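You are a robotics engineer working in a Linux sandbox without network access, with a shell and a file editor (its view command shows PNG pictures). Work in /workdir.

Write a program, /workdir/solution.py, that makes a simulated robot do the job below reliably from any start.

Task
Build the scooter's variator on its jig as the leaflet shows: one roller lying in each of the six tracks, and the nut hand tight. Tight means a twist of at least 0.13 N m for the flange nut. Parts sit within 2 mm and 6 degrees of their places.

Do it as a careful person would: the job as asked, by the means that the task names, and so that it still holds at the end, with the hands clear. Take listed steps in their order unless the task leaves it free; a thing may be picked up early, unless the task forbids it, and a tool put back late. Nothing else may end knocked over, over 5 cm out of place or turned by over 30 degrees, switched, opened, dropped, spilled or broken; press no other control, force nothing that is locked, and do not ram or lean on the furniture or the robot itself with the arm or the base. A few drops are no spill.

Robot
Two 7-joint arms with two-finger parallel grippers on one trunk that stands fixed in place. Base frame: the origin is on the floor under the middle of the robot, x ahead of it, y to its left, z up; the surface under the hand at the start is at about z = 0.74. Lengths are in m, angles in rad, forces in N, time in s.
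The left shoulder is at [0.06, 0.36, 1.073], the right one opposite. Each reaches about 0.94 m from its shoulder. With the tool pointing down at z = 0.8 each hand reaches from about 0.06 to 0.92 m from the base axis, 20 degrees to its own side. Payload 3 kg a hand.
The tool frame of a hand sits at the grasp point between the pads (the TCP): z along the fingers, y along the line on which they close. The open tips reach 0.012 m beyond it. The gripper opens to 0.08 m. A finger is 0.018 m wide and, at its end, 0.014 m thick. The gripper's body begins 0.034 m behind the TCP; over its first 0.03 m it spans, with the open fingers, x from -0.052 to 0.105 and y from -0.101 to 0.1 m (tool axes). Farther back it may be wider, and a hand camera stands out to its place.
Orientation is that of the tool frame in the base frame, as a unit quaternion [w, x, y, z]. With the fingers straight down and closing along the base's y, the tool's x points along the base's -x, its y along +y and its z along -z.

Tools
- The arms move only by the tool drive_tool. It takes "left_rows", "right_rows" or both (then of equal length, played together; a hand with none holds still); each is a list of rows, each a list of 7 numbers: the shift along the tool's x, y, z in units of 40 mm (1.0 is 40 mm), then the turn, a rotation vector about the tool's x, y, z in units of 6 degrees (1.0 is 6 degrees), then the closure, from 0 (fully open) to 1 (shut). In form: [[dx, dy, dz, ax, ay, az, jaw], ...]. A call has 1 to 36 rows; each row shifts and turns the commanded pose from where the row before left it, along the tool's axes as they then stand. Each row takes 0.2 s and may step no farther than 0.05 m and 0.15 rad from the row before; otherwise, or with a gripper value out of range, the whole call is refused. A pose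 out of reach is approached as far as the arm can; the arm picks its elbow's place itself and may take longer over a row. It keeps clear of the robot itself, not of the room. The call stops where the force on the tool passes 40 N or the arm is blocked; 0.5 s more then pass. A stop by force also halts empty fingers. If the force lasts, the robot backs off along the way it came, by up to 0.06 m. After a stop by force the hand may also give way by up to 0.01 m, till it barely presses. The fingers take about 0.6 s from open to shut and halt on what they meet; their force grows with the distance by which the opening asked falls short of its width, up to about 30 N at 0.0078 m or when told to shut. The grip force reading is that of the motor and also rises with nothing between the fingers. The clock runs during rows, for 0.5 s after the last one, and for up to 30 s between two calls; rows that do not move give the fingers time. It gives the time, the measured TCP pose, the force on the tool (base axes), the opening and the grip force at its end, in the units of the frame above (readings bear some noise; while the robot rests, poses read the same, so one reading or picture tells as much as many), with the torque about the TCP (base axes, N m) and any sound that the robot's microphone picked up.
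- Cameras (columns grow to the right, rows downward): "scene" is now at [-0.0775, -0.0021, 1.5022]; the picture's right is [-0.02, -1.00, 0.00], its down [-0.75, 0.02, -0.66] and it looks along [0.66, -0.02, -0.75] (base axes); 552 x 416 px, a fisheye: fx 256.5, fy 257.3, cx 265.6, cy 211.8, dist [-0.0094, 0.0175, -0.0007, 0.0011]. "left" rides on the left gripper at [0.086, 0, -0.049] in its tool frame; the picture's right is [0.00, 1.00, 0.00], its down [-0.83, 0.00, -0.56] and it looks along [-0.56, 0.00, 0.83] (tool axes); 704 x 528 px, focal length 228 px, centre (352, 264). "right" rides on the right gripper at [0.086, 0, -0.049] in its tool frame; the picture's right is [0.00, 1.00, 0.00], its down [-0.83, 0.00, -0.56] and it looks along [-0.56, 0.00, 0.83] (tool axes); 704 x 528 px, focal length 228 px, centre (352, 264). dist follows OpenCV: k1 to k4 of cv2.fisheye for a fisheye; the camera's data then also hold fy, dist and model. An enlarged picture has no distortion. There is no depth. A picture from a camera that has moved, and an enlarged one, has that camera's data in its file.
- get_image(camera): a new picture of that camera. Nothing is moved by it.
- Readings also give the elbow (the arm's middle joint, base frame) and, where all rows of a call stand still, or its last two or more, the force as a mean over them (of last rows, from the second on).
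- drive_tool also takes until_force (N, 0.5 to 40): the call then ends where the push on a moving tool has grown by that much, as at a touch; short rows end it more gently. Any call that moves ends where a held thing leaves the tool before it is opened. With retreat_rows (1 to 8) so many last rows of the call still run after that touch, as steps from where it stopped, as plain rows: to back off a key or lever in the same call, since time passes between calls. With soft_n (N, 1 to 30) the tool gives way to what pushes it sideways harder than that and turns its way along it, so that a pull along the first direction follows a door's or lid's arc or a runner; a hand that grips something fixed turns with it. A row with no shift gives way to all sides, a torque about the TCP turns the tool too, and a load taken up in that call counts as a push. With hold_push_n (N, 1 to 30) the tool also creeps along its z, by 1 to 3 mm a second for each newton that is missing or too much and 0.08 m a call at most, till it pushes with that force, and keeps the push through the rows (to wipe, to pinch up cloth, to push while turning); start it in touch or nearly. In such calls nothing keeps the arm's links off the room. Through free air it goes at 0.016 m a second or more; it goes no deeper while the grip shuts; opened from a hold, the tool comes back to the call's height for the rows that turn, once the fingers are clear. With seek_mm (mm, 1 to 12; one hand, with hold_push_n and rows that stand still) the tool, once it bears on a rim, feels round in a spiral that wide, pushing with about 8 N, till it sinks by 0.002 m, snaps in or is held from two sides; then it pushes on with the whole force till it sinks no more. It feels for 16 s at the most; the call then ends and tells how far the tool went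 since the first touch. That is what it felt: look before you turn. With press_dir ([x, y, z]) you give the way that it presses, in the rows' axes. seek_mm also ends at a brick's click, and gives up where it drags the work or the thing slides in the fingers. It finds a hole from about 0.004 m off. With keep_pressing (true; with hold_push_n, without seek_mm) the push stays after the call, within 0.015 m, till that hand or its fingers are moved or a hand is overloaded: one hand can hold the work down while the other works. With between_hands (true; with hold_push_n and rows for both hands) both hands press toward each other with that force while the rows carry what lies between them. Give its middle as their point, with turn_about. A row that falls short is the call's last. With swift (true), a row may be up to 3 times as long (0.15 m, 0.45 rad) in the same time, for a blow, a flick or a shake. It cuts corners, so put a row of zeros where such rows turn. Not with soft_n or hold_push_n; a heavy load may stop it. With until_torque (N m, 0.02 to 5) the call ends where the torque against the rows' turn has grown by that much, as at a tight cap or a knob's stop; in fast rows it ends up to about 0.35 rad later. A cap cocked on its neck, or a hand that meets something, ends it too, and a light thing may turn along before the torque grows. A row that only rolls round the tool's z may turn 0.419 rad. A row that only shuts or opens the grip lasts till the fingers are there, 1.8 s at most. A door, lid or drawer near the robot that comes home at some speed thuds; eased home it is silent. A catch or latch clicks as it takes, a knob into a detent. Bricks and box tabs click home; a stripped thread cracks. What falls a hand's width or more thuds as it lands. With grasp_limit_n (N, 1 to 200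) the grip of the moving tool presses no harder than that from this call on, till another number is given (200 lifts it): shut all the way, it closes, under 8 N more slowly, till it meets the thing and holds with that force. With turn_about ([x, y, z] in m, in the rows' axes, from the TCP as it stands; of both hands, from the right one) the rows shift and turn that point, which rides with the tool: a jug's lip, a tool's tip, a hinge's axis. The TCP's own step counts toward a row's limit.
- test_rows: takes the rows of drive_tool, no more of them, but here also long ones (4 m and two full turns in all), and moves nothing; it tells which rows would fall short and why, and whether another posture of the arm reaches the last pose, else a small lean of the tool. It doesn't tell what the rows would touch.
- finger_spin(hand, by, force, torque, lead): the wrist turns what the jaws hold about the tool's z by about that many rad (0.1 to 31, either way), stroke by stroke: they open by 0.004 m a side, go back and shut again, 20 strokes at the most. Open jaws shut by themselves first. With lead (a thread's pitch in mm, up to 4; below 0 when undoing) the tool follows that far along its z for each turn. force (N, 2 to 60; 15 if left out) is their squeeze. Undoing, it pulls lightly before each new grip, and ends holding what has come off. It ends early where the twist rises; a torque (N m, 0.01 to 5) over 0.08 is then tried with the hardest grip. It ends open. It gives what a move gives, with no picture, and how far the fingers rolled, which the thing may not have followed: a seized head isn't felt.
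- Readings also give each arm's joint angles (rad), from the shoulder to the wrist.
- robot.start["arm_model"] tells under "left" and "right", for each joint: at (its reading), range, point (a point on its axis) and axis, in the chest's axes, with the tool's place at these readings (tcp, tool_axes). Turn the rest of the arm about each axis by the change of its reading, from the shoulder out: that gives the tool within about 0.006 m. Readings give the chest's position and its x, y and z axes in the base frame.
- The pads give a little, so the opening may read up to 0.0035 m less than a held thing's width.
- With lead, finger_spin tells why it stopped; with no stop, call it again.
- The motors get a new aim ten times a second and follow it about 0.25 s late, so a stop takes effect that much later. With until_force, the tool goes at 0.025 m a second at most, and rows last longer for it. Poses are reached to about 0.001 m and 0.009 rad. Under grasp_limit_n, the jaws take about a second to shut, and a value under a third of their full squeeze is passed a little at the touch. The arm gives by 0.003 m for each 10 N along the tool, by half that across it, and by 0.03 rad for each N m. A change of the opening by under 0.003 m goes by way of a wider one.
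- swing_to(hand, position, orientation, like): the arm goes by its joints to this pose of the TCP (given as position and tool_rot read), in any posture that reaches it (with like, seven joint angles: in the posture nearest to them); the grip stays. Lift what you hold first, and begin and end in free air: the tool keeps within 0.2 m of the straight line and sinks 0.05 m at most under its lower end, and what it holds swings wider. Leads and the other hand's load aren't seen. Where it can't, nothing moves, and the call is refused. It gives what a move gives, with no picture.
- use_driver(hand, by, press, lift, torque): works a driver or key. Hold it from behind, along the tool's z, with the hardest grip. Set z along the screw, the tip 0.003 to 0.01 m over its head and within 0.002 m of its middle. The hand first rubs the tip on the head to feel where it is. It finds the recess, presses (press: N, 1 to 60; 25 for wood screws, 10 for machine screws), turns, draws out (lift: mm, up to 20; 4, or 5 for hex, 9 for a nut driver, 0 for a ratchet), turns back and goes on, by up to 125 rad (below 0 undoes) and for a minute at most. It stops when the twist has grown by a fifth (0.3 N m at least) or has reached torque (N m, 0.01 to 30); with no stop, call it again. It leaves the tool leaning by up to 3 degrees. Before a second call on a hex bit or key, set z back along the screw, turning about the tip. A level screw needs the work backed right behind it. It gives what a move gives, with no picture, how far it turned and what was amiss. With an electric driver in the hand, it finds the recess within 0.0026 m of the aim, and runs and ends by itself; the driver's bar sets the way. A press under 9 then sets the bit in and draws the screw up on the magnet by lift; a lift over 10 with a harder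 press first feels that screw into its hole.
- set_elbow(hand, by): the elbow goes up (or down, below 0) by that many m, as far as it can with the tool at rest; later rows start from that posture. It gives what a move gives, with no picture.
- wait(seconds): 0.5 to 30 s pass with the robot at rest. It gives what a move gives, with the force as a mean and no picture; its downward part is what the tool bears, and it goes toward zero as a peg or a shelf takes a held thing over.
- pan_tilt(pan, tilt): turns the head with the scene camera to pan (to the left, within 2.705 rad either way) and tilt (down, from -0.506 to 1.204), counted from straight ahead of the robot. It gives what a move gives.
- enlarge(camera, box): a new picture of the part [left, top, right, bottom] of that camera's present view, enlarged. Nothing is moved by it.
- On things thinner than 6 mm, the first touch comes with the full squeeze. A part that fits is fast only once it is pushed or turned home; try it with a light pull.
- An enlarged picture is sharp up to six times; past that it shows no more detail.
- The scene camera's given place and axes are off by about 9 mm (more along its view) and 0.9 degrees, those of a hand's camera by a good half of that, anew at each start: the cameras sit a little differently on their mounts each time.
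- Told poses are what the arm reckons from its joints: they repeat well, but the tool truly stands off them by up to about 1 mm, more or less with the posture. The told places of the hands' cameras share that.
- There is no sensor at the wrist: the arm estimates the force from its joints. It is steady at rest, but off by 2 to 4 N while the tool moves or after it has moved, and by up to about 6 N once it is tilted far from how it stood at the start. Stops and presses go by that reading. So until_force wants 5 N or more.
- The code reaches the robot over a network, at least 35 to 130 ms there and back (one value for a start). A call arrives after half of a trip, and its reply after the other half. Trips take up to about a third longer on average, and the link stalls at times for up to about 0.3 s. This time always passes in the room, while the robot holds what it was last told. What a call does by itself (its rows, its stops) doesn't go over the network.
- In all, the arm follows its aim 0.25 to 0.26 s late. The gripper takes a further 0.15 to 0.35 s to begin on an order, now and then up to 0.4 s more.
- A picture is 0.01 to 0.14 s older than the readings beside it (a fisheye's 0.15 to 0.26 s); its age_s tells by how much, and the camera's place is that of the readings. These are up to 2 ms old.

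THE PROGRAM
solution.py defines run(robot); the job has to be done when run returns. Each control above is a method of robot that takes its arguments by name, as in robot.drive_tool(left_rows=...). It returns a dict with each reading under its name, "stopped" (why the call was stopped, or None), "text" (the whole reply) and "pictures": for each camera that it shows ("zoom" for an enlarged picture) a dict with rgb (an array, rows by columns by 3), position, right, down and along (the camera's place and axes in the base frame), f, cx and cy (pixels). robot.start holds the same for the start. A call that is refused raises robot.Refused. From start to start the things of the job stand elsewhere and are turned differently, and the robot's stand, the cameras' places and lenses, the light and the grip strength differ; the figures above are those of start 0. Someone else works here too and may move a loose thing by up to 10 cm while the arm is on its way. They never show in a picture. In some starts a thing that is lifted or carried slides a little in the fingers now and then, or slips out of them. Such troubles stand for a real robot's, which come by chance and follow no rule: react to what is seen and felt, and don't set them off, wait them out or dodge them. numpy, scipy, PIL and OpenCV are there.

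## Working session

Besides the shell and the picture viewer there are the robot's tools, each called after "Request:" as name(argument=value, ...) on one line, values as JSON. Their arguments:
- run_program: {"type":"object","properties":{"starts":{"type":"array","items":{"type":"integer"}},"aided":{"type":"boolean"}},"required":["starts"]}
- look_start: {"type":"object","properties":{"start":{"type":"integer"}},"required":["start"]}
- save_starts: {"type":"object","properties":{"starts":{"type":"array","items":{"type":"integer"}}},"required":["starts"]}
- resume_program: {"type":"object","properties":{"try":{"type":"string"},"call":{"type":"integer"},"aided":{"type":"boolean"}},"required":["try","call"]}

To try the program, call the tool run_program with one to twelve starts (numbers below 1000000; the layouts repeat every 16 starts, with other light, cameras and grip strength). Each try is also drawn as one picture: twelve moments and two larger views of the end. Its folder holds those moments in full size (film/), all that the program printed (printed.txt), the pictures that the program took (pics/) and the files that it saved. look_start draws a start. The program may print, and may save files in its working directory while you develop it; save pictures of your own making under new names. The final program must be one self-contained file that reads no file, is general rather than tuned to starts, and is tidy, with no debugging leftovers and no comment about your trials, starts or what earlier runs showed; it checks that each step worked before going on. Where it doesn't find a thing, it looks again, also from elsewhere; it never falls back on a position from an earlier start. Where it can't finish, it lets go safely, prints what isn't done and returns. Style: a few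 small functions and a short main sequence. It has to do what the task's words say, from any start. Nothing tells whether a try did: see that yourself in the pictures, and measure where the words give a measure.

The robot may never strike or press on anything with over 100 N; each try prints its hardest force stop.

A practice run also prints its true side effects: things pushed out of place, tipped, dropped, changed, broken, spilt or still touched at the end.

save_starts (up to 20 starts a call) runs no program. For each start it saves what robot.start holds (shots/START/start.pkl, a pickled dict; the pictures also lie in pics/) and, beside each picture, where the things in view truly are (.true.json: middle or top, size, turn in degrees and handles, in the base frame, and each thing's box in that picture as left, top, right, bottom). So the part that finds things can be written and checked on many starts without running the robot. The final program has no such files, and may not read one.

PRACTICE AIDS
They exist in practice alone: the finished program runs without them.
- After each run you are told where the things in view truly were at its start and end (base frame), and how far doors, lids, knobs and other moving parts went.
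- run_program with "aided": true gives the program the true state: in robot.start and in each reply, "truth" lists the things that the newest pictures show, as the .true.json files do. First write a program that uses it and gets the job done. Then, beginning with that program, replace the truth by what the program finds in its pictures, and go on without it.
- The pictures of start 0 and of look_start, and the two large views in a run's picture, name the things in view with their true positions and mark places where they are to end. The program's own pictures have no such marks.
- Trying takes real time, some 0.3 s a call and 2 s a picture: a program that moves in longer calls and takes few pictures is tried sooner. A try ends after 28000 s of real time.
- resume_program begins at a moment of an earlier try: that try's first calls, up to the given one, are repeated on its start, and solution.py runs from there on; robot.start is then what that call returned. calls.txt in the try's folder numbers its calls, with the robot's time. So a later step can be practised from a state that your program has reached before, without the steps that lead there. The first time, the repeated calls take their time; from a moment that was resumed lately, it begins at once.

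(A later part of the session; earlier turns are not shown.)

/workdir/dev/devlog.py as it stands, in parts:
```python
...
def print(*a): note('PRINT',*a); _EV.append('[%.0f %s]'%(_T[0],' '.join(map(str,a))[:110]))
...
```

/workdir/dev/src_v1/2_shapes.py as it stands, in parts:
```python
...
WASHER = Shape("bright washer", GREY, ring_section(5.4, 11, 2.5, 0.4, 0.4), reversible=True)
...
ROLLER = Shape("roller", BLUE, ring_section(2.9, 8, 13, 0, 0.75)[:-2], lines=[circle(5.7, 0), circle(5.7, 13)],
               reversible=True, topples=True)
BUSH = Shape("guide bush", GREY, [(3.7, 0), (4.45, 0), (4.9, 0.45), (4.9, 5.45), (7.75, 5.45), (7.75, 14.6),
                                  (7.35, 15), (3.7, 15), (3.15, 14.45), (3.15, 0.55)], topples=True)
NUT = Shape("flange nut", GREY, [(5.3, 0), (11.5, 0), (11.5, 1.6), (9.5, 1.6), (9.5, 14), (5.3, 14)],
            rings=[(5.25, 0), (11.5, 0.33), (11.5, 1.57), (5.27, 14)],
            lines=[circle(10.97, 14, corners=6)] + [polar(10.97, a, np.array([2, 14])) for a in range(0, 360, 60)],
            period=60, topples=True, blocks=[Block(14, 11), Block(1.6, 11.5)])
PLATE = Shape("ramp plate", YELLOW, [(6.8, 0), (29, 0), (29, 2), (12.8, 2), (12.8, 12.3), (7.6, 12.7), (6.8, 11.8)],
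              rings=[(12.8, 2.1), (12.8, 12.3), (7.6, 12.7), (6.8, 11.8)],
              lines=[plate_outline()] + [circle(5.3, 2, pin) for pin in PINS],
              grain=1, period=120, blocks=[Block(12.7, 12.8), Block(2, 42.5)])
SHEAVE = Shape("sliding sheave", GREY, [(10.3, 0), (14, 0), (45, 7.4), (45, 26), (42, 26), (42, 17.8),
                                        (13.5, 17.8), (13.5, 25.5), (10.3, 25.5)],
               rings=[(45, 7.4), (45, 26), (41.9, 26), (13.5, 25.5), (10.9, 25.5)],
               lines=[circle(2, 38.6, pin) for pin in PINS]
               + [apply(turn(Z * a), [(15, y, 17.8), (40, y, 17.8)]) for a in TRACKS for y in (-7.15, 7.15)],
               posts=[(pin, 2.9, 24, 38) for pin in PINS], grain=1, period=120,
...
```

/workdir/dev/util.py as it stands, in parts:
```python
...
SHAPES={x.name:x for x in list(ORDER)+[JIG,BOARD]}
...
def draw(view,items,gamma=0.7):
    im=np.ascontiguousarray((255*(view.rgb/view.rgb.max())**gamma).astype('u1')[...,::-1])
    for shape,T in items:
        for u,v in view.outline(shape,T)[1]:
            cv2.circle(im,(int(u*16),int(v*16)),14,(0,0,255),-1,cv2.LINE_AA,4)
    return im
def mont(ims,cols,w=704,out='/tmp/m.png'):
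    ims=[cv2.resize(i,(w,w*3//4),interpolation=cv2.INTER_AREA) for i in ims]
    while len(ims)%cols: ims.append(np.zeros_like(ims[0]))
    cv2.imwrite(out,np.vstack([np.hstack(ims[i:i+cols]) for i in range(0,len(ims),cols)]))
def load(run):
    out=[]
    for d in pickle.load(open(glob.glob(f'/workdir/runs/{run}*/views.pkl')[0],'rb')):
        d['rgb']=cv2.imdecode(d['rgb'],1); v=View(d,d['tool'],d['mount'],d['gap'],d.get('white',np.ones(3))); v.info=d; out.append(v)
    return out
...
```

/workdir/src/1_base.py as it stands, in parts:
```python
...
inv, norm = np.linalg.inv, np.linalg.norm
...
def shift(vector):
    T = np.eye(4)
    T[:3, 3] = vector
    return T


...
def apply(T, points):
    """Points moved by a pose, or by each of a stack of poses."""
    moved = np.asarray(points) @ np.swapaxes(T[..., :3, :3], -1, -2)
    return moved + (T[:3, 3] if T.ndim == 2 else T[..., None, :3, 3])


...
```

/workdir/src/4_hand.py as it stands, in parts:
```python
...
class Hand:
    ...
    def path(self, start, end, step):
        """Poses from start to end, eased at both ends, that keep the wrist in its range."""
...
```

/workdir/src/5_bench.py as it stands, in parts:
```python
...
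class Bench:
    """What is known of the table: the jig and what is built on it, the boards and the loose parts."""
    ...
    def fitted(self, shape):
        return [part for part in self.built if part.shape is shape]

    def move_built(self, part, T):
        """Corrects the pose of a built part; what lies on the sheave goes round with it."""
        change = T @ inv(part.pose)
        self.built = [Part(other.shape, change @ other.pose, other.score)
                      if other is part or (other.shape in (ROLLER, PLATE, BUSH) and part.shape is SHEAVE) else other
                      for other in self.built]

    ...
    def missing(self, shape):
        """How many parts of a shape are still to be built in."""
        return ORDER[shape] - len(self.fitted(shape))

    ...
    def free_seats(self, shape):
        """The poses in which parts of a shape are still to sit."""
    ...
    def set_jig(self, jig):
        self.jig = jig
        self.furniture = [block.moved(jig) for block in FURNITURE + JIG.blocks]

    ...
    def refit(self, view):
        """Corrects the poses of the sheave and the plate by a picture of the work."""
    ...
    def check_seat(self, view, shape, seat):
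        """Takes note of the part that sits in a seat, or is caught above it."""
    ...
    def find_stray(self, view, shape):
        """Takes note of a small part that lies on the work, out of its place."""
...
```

```bash
cd /workdir; export OMP_NUM_THREADS=1; cat > dev/t_seat.py <<'E'
import sys; sys.path.insert(0,'/workdir/dev')
from util import *
import re
class R: start={f'{s}_{k}':v for s in ('left','right') for k,v in (('position',[.4,0,1]),('tool_rot',[0,0,1,0]))}
_loc=locate; out=[]
def locate(*a,**k):
    r=_loc(*a,**k); out.append(r); return r
import util; util.locate=locate
for run,J in (('017_start0',(714.73,-10.09)),('017_start2',(765.11,-60.98)),('017_start15',(764.87,-9.61))):
    V=load(run); print(run); ims=[]
    B=Bench([]); B.set_jig(shift((*J,740)))
    for i,v in enumerate(V):
        if v.info['by']!='view_work' or i+1>=len(V) or V[i+1].info['by']!='confirm': continue
        shape=SHAPES[V[i+1].info['fits'][0][0]]; t=time.time()
        for n,s,T in v.info['fits']:
            if n==SHEAVE.name: B.move_built(B.fitted(SHEAVE)[0],T)
        out.clear(); B.refit(v); rf=[round(float(s),2) for s,T in out]; B.sightings=[]; before=B.missing(shape)
        if shape is ROLLER: B.built=[p for p in B.built if p.shape is not ROLLER]
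        res=[]
        for seat in B.free_seats(shape):
            B.check_seat(v,shape,seat); s,T=out[-1]; o=apply(T,shape.middle)-apply(seat,shape.middle); res.append('%.2f(%.1f,%.1f)'%(s,norm(o[:2]),o[2]))
        if shape in (ROLLER,BUSH,WASHER,NUT):
            out.clear(); B.find_stray(v,shape); res.append('stray '+' '.join('%.2f'%s for s,T in out))
        print(i,shape.name,rf,*res,'missing',B.missing(shape),'%.1fs'%(time.time()-t))
        if B.sightings and run=='017_start0': v.screens=[]; ims.append(draw(v,[(p.shape,p.pose) for p in B.sightings]))
        if shape is PLATE and B.missing(PLATE): B.built.append(B.sightings[0])
    if ims: mont(ims[:6],3,520)
E
python3 dev/t_seat.py
```

```text
017_start0
66 dark shim [] 0.66(0.7,-0.0) missing 0 0.1s
70 steel sleeve [] 0.71(0.2,-0.2) missing 0 0.1s
74 sliding sheave [] 0.75(0.2,0.2) missing 0 1.4s
79 roller [0.85] 0.08(2.0,-0.3) 0.14(1.8,0.1) 0.83(0.4,-0.5) 0.09(2.1,-0.0) 0.13(1.0,-0.5) 0.59(0.4,0.1) stray  missing 4 0.2s
84 roller [0.82] 0.05(1.9,-0.1) 0.32(0.9,0.4) 0.11(2.1,-0.1) 0.06(1.9,-0.1) 0.69(0.2,0.1) 0.64(0.2,0.0) stray  missing 4 0.2s
89 roller [0.8] 0.31(1.4,-0.2) 0.15(1.9,-0.3) 0.17(1.7,-1.4) 0.56(1.8,1.6) 0.58(0.1,-0.1) 0.44(0.3,-0.4) stray 0.56 0.71 missing 4 0.6s
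94 roller [0.81] 0.49(0.7,-0.1) 0.09(1.1,0.3) 0.08(1.2,0.1) 0.55(0.8,0.1) 0.69(0.1,-0.1) 0.55(0.3,-0.3) stray 0.61 missing 2 0.4s
99 roller [0.75] 0.63(0.1,-0.1) 0.10(1.4,0.2) 0.16(1.0,0.2) 0.08(0.7,-0.4) 0.69(0.1,-0.2) 0.71(1.7,0.0) stray 0.59 0.68 missing 3 0.6s
104 roller [0.83] 0.60(0.1,-0.1) 0.35(1.6,-0.0) 0.20(1.7,-0.0) 0.18(2.0,-0.3) 0.63(1.3,0.5) 0.52(0.4,-0.1) stray 0.79 0.64 missing 3 0.6s
108 ramp plate [0.51] 0.73(0.3,3.0) missing 1 1.0s
117 guide bush [0.76, 0.61] 0.79(1.2,4.4) 0.39(2.1,10.0) 0.16(0.7,25.0) stray 0.81 0.23 0.50 0.31 0.00 missing 3 1.7s
017_start2
45 dark shim [] 0.65(0.2,0.4) missing 0 0.1s
61 steel sleeve [] 0.66(0.6,-0.0) missing 0 0.1s
65 sliding sheave [] 0.80(0.7,0.2) missing 0 1.3s
70 roller [0.83] 0.05(1.5,0.2) 0.58(0.9,1.0) 0.13(2.3,-2.1) 0.11(1.9,0.2) 0.77(1.6,0.2) 0.07(2.2,0.1) stray  missing 4 0.2s
75 roller [0.82] 0.07(1.9,0.1) 0.65(0.1,0.0) 0.62(0.8,0.9) 0.12(2.3,-2.2) 0.08(1.9,0.5) 0.48(0.5,0.0) stray  missing 3 0.2s
80 roller [0.8] 0.54(0.6,0.5) 0.54(0.1,-0.1) 0.59(0.3,0.1) 0.57(0.8,-0.4) 0.07(2.1,-0.3) 0.12(2.2,-2.5) stray  missing 2 0.2s
85 roller [0.78] 0.73(1.6,0.4) 0.65(0.6,-0.6) 0.57(0.1,-0.4) 0.51(0.7,0.9) 0.04(1.4,0.1) 0.07(1.5,-0.5) stray  missing 2 0.2s
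90 roller [0.82] 0.58(0.3,0.3) 0.79(1.6,-0.1) 0.56(0.2,-0.4) 0.51(0.1,-0.3) 0.63(0.8,1.1) 0.09(0.7,0.1) stray  missing 1 0.2s
95 roller [0.84] 0.52(0.2,-0.2) 0.52(0.3,-0.2) 0.51(1.3,0.5) 0.48(0.4,-0.3) 0.57(0.4,0.4) 0.51(0.6,-0.1) stray  missing 0 0.2s
99 ramp plate [0.54] 0.65(0.2,0.1) missing 0 1.1s
109 guide bush [0.72, 0.69] 0.14(1.7,5.2) 0.69(1.4,1.2) 0.18(2.1,12.1) stray 0.19 0.32 0.25 missing 2 1.4s
113 guide bush [0.79, 0.56] 0.71(1.4,1.6) 0.12(1.1,5.0) stray 0.30 0.22 0.33 0.77 0.20 0.24 0.35 missing 1 2.6s
120 guide bush [0.69, 0.58] 0.73(1.0,1.7) stray 0.00 0.00 0.32 0.33 0.38 0.27 0.00 missing 0 2.3s
125 bright washer [0.88, 0.56] 0.65(0.5,-0.2) stray 0.34 0.32 0.31 0.23 0.26 0.34 missing 0 2.7s
129 flange nut [0.87, 0.5] 0.68(0.4,0.1) stray 0.20 0.13 0.17 0.21 0.25 missing 0 2.3s
017_start15
44 dark shim [] 0.62(0.3,0.3) missing 0 0.1s
48 steel sleeve [] 0.67(0.1,-0.1) missing 0 0.1s
52 sliding sheave [] 0.75(0.3,-0.1) missing 0 1.4s
57 roller [0.79] 0.06(1.4,-0.1) 0.48(0.3,0.0) 0.13(2.3,-2.4) 0.10(1.6,0.1) 0.41(1.6,-0.4) 0.07(1.6,-0.1) stray  missing 5 0.2s
62 roller [0.74] 0.49(0.7,0.7) 0.47(0.2,-0.3) 0.02(1.9,-0.2) 0.61(1.6,-0.2) 0.04(1.9,-0.1) 0.09(0.9,-0.5) stray  missing 3 0.2s
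67 roller [0.79] 0.61(0.1,-0.3) 0.55(0.1,0.1) 0.54(0.3,0.2) 0.05(1.1,-0.3) 0.09(1.6,-0.3) 0.58(0.5,-0.1) stray  missing 2 0.2s
72 roller [0.78] 0.57(0.2,0.1) 0.65(0.9,-0.3) 0.51(0.1,-0.4) 0.05(1.2,-0.4) 0.57(0.7,0.9) 0.08(1.2,-0.6) stray  missing 2 0.2s
77 roller [0.76] 0.43(1.9,0.0) 0.62(0.3,0.2) 0.47(0.2,-0.2) 0.52(0.6,0.8) 0.52(0.1,-0.0) 0.06(1.9,0.2) stray  missing 2 0.2s
86 roller [0.69] 0.48(0.1,0.1) 0.51(0.7,0.3) 0.53(1.7,-0.2) 0.57(0.3,0.1) 0.45(0.1,-0.3) 0.40(0.7,0.8) stray 0.44 0.47 missing 2 0.6s
90 ramp plate [0.48] 0.64(0.5,0.5) missing 0 1.1s
94 guide bush [0.73, 0.66] 0.23(1.7,5.4) 0.68(0.3,0.7) 0.24(1.9,5.3) stray 0.19 0.78 0.21 0.00 missing 2 1.5s
99 guide bush [0.78, 0.54] 0.54(1.5,6.1) 0.16(1.4,0.0) stray 0.20 0.24 0.60 0.63 0.43 0.22 0.27 0.23 missing 2 2.7s
103 guide bush [0.73, 0.56] 0.24(1.6,25.5) 0.10(1.1,32.5) stray 0.00 0.00 0.65 0.00 0.26 0.24 0.56 0.00 0.32 0.00 0.11 0.37 missing 2 3.4s
108 bright washer [0.75, 0.47] 0.64(0.6,0.1) stray 0.28 0.27 0.28 0.32 0.26 0.38 missing 0 2.4s
112 flange nut [0.76, 0.48] 0.64(0.2,-0.2) stray 0.23 0.19 0.19 0.28 0.25 0.26 missing 0 2.3s
```

View /tmp/m.png

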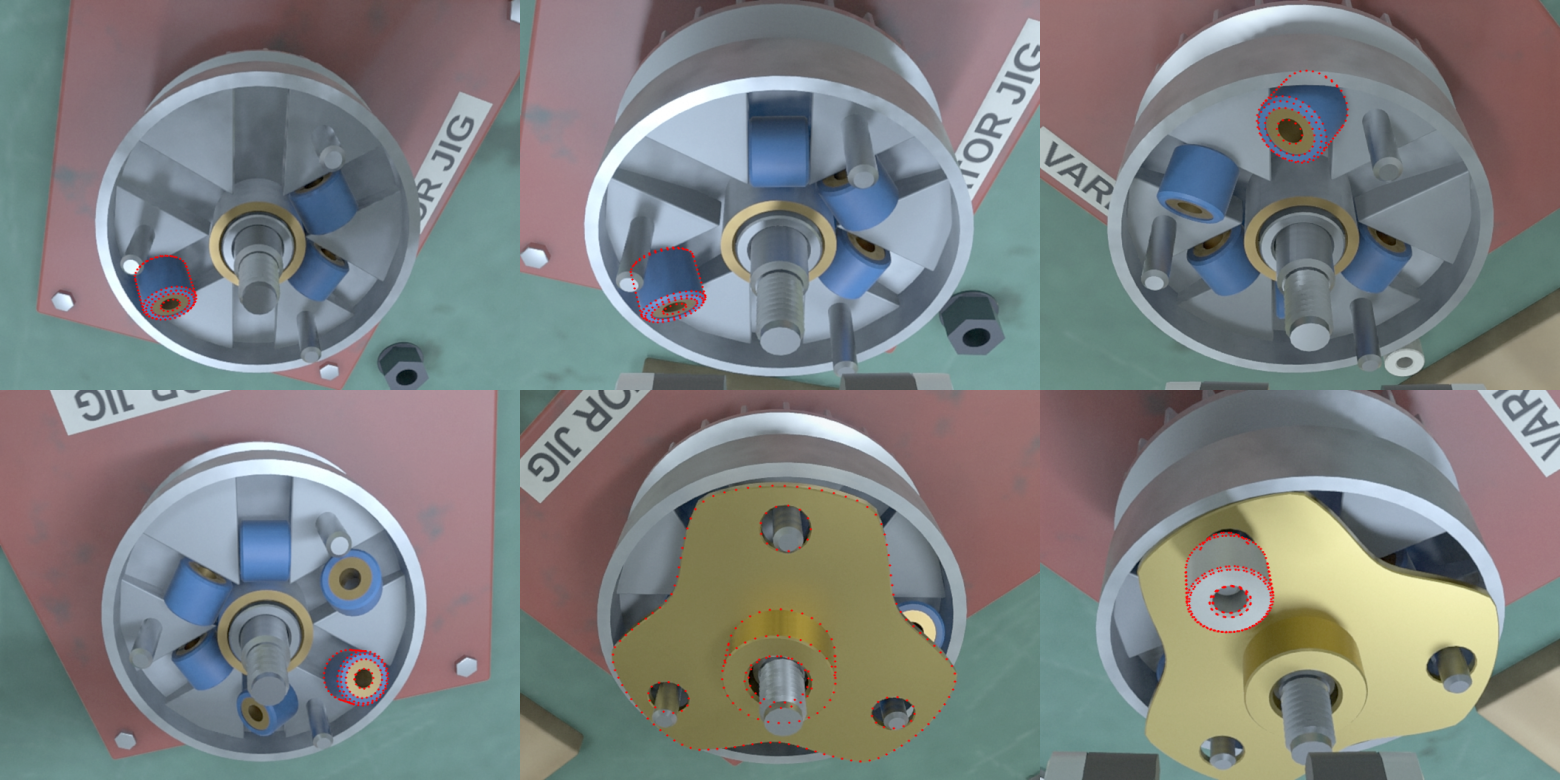

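```bash
cd /workdir && wc -l src/* dev/*.py && cat src/1_*.py src/2_*.py
```

```text
    98 src/1_base.py
   172 src/2_shapes.py
   194 src/3_vision.py
   192 src/4_hand.py
   215 src/5_bench.py
   183 src/6_plan.py
   391 src/7_job.py
    48 src/8_main.py
    58 dev/ba.py
    53 dev/devlog.py
    43 dev/dimfit.py
    27 dev/dims.py
    48 dev/e1.py
    47 dev/e2.py
    18 dev/e3.py
    61 dev/e4.py
    15 dev/e5.py
     9 dev/e6.py
    33 dev/e7.py
    11 dev/e8.py
     6 dev/ed.py
     9 dev/exp_common.py
    33 dev/geo.py
    45 dev/lib0.py
    12 dev/mont.py
    11 dev/show.py
    33 dev/t_find.py
     9 dev/t_jig.py
    44 dev/t_plan.py
    27 dev/t_seat.py
    28 dev/topview.py
    13 dev/truth.py
    34 dev/util.py
  2220 total
"""Builds the scooter's variator on its jig, in the order of the leaflet.

Lengths are in mm and angles in degrees, except where the robot is spoken to.
A pose is a 4 x 4 matrix. A part's frame has its origin in the middle of the
face that is down when it is built in, and its z along its axis.
"""
import contextlib
import functools
import itertools
from typing import NamedTuple

import cv2
import numpy as np
from scipy.optimize import least_squares
from scipy.spatial.transform import Rotation

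X, Y, Z = np.eye(3)
inv, norm = np.linalg.inv, np.linalg.norm
TABLE = 740.0


class Mishap(Exception):
    """A step went wrong, and may be tried again."""


# ------------------------------------------------------------------ geometry

def turn(vector):
    """The pose that turns about a vector by its length in degrees."""
    T = np.eye(4)
    T[:3, :3] = cv2.Rodrigues(np.radians(np.asarray(vector, float)))[0]
    return T


def shift(vector):
    T = np.eye(4)
    T[:3, 3] = vector
    return T


def placed(T, point):
    """T's orientation at another point."""
    return shift(np.asarray(point) - T[:3, 3]) @ T


def raised(T, height):
    return shift(Z * height) @ T


def spun(T, period, step):
    """A pose turned about its own axis in steps, through a period."""
    return [T @ turn(Z * angle) for angle in np.arange(0, max(period, 1), step)]


def apply(T, points):
    """Points moved by a pose, or by each of a stack of poses."""
    moved = np.asarray(points) @ np.swapaxes(T[..., :3, :3], -1, -2)
    return moved + (T[:3, 3] if T.ndim == 2 else T[..., None, :3, 3])


def lattice(xs, ys, zs):
    return np.array(list(itertools.product(xs, ys, zs)), float)


def unit(v):
    return v / np.maximum(norm(v, axis=-1, keepdims=True), 1e-12)


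def dot(a, b):
    return (a * b).sum(axis=-1)


def polar(radius, angle, z=0.0):
    a = np.radians(angle)
    return np.stack(np.broadcast_arrays(radius * np.cos(a), radius * np.sin(a), z), -1)


def bearing(v):
    return np.degrees(np.arctan2(v[..., 1], v[..., 0]))


def wrap(angle, period=360.0):
    return (angle + period / 2) % period - period / 2


def angle_between(a, b):
    return np.degrees(np.arctan2(norm(np.cross(a, b), axis=-1), dot(a, b)))


def swing(a, b):
    """The shortest turn that takes direction a to direction b."""
    return turn(unit(np.cross(a, b)) * angle_between(a, b))


def turn_vector(T):
    return np.degrees(Rotation.from_matrix(T[:3, :3]).as_rotvec())


# --------------------------------------------------------------- part shapes

def circle(radius, z, centre=(0, 0, 0), corners=48):
    return polar(radius, np.linspace(0, 360, corners + 1), z) + centre


def rectangle(x0, x1, y, z):
    return np.array([(x0, -y, z), (x1, -y, z), (x1, y, z), (x0, y, z), (x0, -y, z)])


def strokes(lines, spacing):
    """Evenly spaced points on polylines, and the lines' directions there."""
    points, directions = [np.zeros((0, 3))], [np.zeros((0, 3))]
    for line in lines:
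        steps = np.diff(np.asarray(line, float), axis=0)
        ends = np.cumsum(norm(steps, axis=1))
        count = max(1, round(ends[-1] / spacing))
        at = (np.arange(count) + 0.5) * ends[-1] / count
        k = np.searchsorted(ends, at)
        points.append(np.asarray(line)[k + 1] - unit(steps[k]) * (ends[k] - at)[:, None])
        directions.append(unit(steps[k]))
    return np.vstack(points), np.vstack(directions)


class Block(NamedTuple):
    """An obstacle: an upright cylinder, tube or box on the floor of a frame."""
    top: float
    radius: float = 0.0
    bore: float = -np.inf
    half: tuple = (0.0, 0.0)
    frame: np.ndarray = np.eye(4)

    def moved(self, T):
        return self._replace(frame=T @ self.frame)

    @property
    def summit(self):
        x, y, z, foot = self.frame[2]
        return foot + max(z, 0) * self.top + np.hypot(x, y) * (self.radius + norm(self.half))

    def distance(self, points):
        q = apply(inv(self.frame), points)
        x, y = np.abs(q[..., 0]) - self.half[0], np.abs(q[..., 1]) - self.half[1]
        out = np.hypot(np.maximum(x, 0), np.maximum(y, 0)) + np.minimum(np.maximum(x, y), 0)
        return np.maximum(np.maximum(out - self.radius, self.bore - out), np.maximum(q[..., 2] - self.top, -q[..., 2]))


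def box(x0, x1, y0, y1, top):
    return Block(top, half=((x1 - x0) / 2, (y1 - y0) / 2), frame=shift(((x0 + x1) / 2, (y0 + y1) / 2, 0)))


class Shape:
    """A turned body, given by its section (radius, height), and further edges on it.

    rings: the section's corners that show as edges (all if left out);
    posts: upright cylinders (centre, radius, foot, top);
    grain: the size of the features that a search needs;
    period: its symmetry about the axis (0 if round); reversible: alike from both ends;
    topples: it may also be found on its side or its head;
    blocks: the room it takes, beginning with the piece that is gripped.
    """

    def __init__(self, name, tint, section, rings=None, lines=(), posts=(), grain=0.6, period=0,
                 reversible=False, topples=False, blocks=None):
        self.name, self.tint, self.grain, self.period = name, np.array(tint), grain, period
        self.radius, self.height = np.max(section, axis=0)
        self.section, self.middle = np.array(section), Z * self.height / 2
        self.corners = np.vstack([circle(self.radius, z, corners=8) for z in (0, self.height)])
        self.blocks = blocks or [Block(self.height, self.radius)]
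        rings = section if rings is None else rings
        lines = [circle(r, z) for r, z in rings if r > 0] + list(lines)
        self.points, self.directions = strokes(lines, 2.5 * grain)
        self.posts = list(posts) + [(np.zeros(3), r, z0, z1) for (r, z0), (r1, z1) in zip(rings, rings[1:])
                                    if r == r1 and z1 > z0 + 3]
        solid = np.zeros((round(self.height * 10) + 3, round(self.radius * 10) + 3), np.uint8)
        cv2.fillPoly(solid, [np.round(np.array(section) * 10).astype(np.int32) + (0, 1)], 1)
        self.solid = cv2.erode(solid, np.ones((3, 3))) > 0
        flip = shift(Z * self.height) @ turn(X * 180)
        lying = shift(Z * self.radius) @ turn(Y * 90) @ shift(-self.middle)
        self.likenesses = np.array([T for end in [np.eye(4), flip][:1 + reversible]
                                    for T in spun(end, 360, period or 15)])
        step = 15 if period < 120 else 600 / self.radius / (period / 60)
        self.rests = [spun(np.eye(4), period, step)]
        if topples:
            self.rests.append([turn(Z * a) @ T for a in range(0, 180 if reversible else 360, 15)
                               for T in spun(lying, period, 20)])
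        if topples and not reversible:
            self.rests.append(spun(flip, period, step))

    def resting(self, spot, tilt, yaw):
        """The pose, tilted from upright, in which it stands just over a spot."""
        T = turn(Z * yaw) @ turn(Y * tilt) @ shift(-self.middle)
        lowest = (self.section @ (-abs(T[2, 0]), T[2, 2])).min() + T[2, 3]
        return shift(spot + Z * (0.5 - lowest)) @ T

    def contains(self, points):
        rows, columns = self.solid.shape
        r = np.minimum(np.hypot(points[..., 0], points[..., 1]) * 10 + 0.5, columns - 1)
        z = np.clip(points[..., 2] * 10 + 1.5, 0, rows - 1)
        return self.solid[z.astype(int), r.astype(int)]

    def edges(self, eye):
        """The edge points, and their directions, that show from a point in its frame."""
        points, directions = [self.points], [self.directions]
        for centre, radius, foot, top in self.posts:
            away = np.hypot(*(eye - centre)[:2])
            if away > 1.5 * radius:
                sides = bearing(eye - centre) + np.degrees(np.arccos(radius / away)) * np.array([-1, 1])
                heights = np.arange(foot + self.grain, top, 2 * self.grain)
                points.append(centre + polar(radius, sides[:, None], heights).reshape(-1, 3))
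                directions.append(np.tile(Z, (len(points[-1]), 1)))
        points, directions = np.vstack(points), np.vstack(directions)
        sight = points[:, None] + unit(eye - points)[:, None] * SIGHT_STEPS
        shows = ~self.contains(sight).any(axis=1)
        return points[shows], directions[shows]


def ring_section(inner, outer, height, bevel_in, bevel_out):
    return [(inner + bevel_in, 0), (outer - bevel_out, 0), (outer, bevel_out),
            (outer, height - bevel_out), (outer - bevel_out, height), (inner + bevel_in, height),
            (inner, height - bevel_in), (inner, bevel_in)]


def plate_outline():
    angles = np.arange(0, 361, 4)
    radii = np.interp(np.abs(wrap(angles, 120)), [0, 22, 28, 36, 44, 52, 60],
                      [42.5, 42.5, 41, 36.7, 33, 30.5, 29.6])
    return polar(radii, angles, 2)


SIGHT_STEPS = np.geomspace(0.3, 40, 14)[:, None]
PINS = polar(33, np.array([0, 120, 240]))
TRACKS = np.arange(30, 360, 60)

# Tints: how much redder than blue, how much greener than both, and the leeway in each.
GREY, BLUE, YELLOW = (-0.1, -0.02, 0.22, 0.09), (-0.87, -0.02, 0.35, 0.15), (0.69, 0.21, 0.2, 0.1)
WOOD, RED = (0.36, 0.04, 0.15, 0.1), (0.7, -0.31, 0.45, 0.22)

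SHIM = Shape("dark shim", GREY, ring_section(7, 13.5, 2, 0.35, 0.4), reversible=True)
WASHER = Shape("bright washer", GREY, ring_section(5.4, 11, 2.5, 0.4, 0.4), reversible=True)
SLEEVE = Shape("steel sleeve", GREY, ring_section(6.7, 10, 28, 0.8, 0.42), reversible=True, topples=True)
ROLLER = Shape("roller", BLUE, ring_section(2.9, 8, 13, 0, 0.75)[:-2], lines=[circle(5.7, 0), circle(5.7, 13)],
               reversible=True, topples=True)
BUSH = Shape("guide bush", GREY, [(3.7, 0), (4.45, 0), (4.9, 0.45), (4.9, 5.45), (7.75, 5.45), (7.75, 14.6),
                                  (7.35, 15), (3.7, 15), (3.15, 14.45), (3.15, 0.55)], topples=True)
NUT = Shape("flange nut", GREY, [(5.3, 0), (11.5, 0), (11.5, 1.6), (9.5, 1.6), (9.5, 14), (5.3, 14)],
            rings=[(5.25, 0), (11.5, 0.33), (11.5, 1.57), (5.27, 14)],
            lines=[circle(10.97, 14, corners=6)] + [polar(10.97, a, np.array([2, 14])) for a in range(0, 360, 60)],
            period=60, topples=True, blocks=[Block(14, 11), Block(1.6, 11.5)])
PLATE = Shape("ramp plate", YELLOW, [(6.8, 0), (29, 0), (29, 2), (12.8, 2), (12.8, 12.3), (7.6, 12.7), (6.8, 11.8)],
              rings=[(12.8, 2.1), (12.8, 12.3), (7.6, 12.7), (6.8, 11.8)],
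              lines=[plate_outline()] + [circle(5.3, 2, pin) for pin in PINS],
              grain=1, period=120, blocks=[Block(12.7, 12.8), Block(2, 42.5)])
SHEAVE = Shape("sliding sheave", GREY, [(10.3, 0), (14, 0), (45, 7.4), (45, 26), (42, 26), (42, 17.8),
                                        (13.5, 17.8), (13.5, 25.5), (10.3, 25.5)],
               rings=[(45, 7.4), (45, 26), (41.9, 26), (13.5, 25.5), (10.9, 25.5)],
               lines=[circle(2, 38.6, pin) for pin in PINS]
               + [apply(turn(Z * a), [(15, y, 17.8), (40, y, 17.8)]) for a in TRACKS for y in (-7.15, 7.15)],
               posts=[(pin, 2.9, 24, 38) for pin in PINS], grain=1, period=120,
               blocks=[Block(25.5, 13.5), Block(17.8, 45), Block(26, 45, 42)]
               + [Block(38.6, 2.9, frame=shift(pin)) for pin in PINS])
PIN = Shape("pin", GREY, [(0, 29), (2.9, 29), (2.9, 37.7), (2, 38.6), (0, 38.6)])
JIG = Shape("jig", RED, [(0, 36), (45, 36), (45, 39), (6.4, 48.5), (6.4, 88.5), (5, 90), (5, 102.5),
                         (4, 102.5), (4, 104.5), (0, 104.5)],
            rings=[(45, 39), (4, 104.5)], posts=[(np.zeros(3), 6.4, 50, 88)],
            lines=[rectangle(-70.6, -57.3, 50.1, 14.2), circle(4, 104.5), circle(4, 104.5)]
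            + [circle(4.5, 16.2, (x, y, 0)) for x in (-63, 63) for y in (-78.1, 78.1)], grain=1.2, period=360,
            blocks=[box(-75, 75, -90, 90, 14.2), Block(47, 47), Block(89, 6.4), Block(104.5, 5)])
BOARD = Shape("board", WOOD, [(0, 0), (100, 0), (100, 12), (0, 12)], rings=[], lines=[rectangle(-100, 100, 140, 12)],
              grain=2.5, period=180, blocks=[box(-100, 100, -140, 140, 12)])
```

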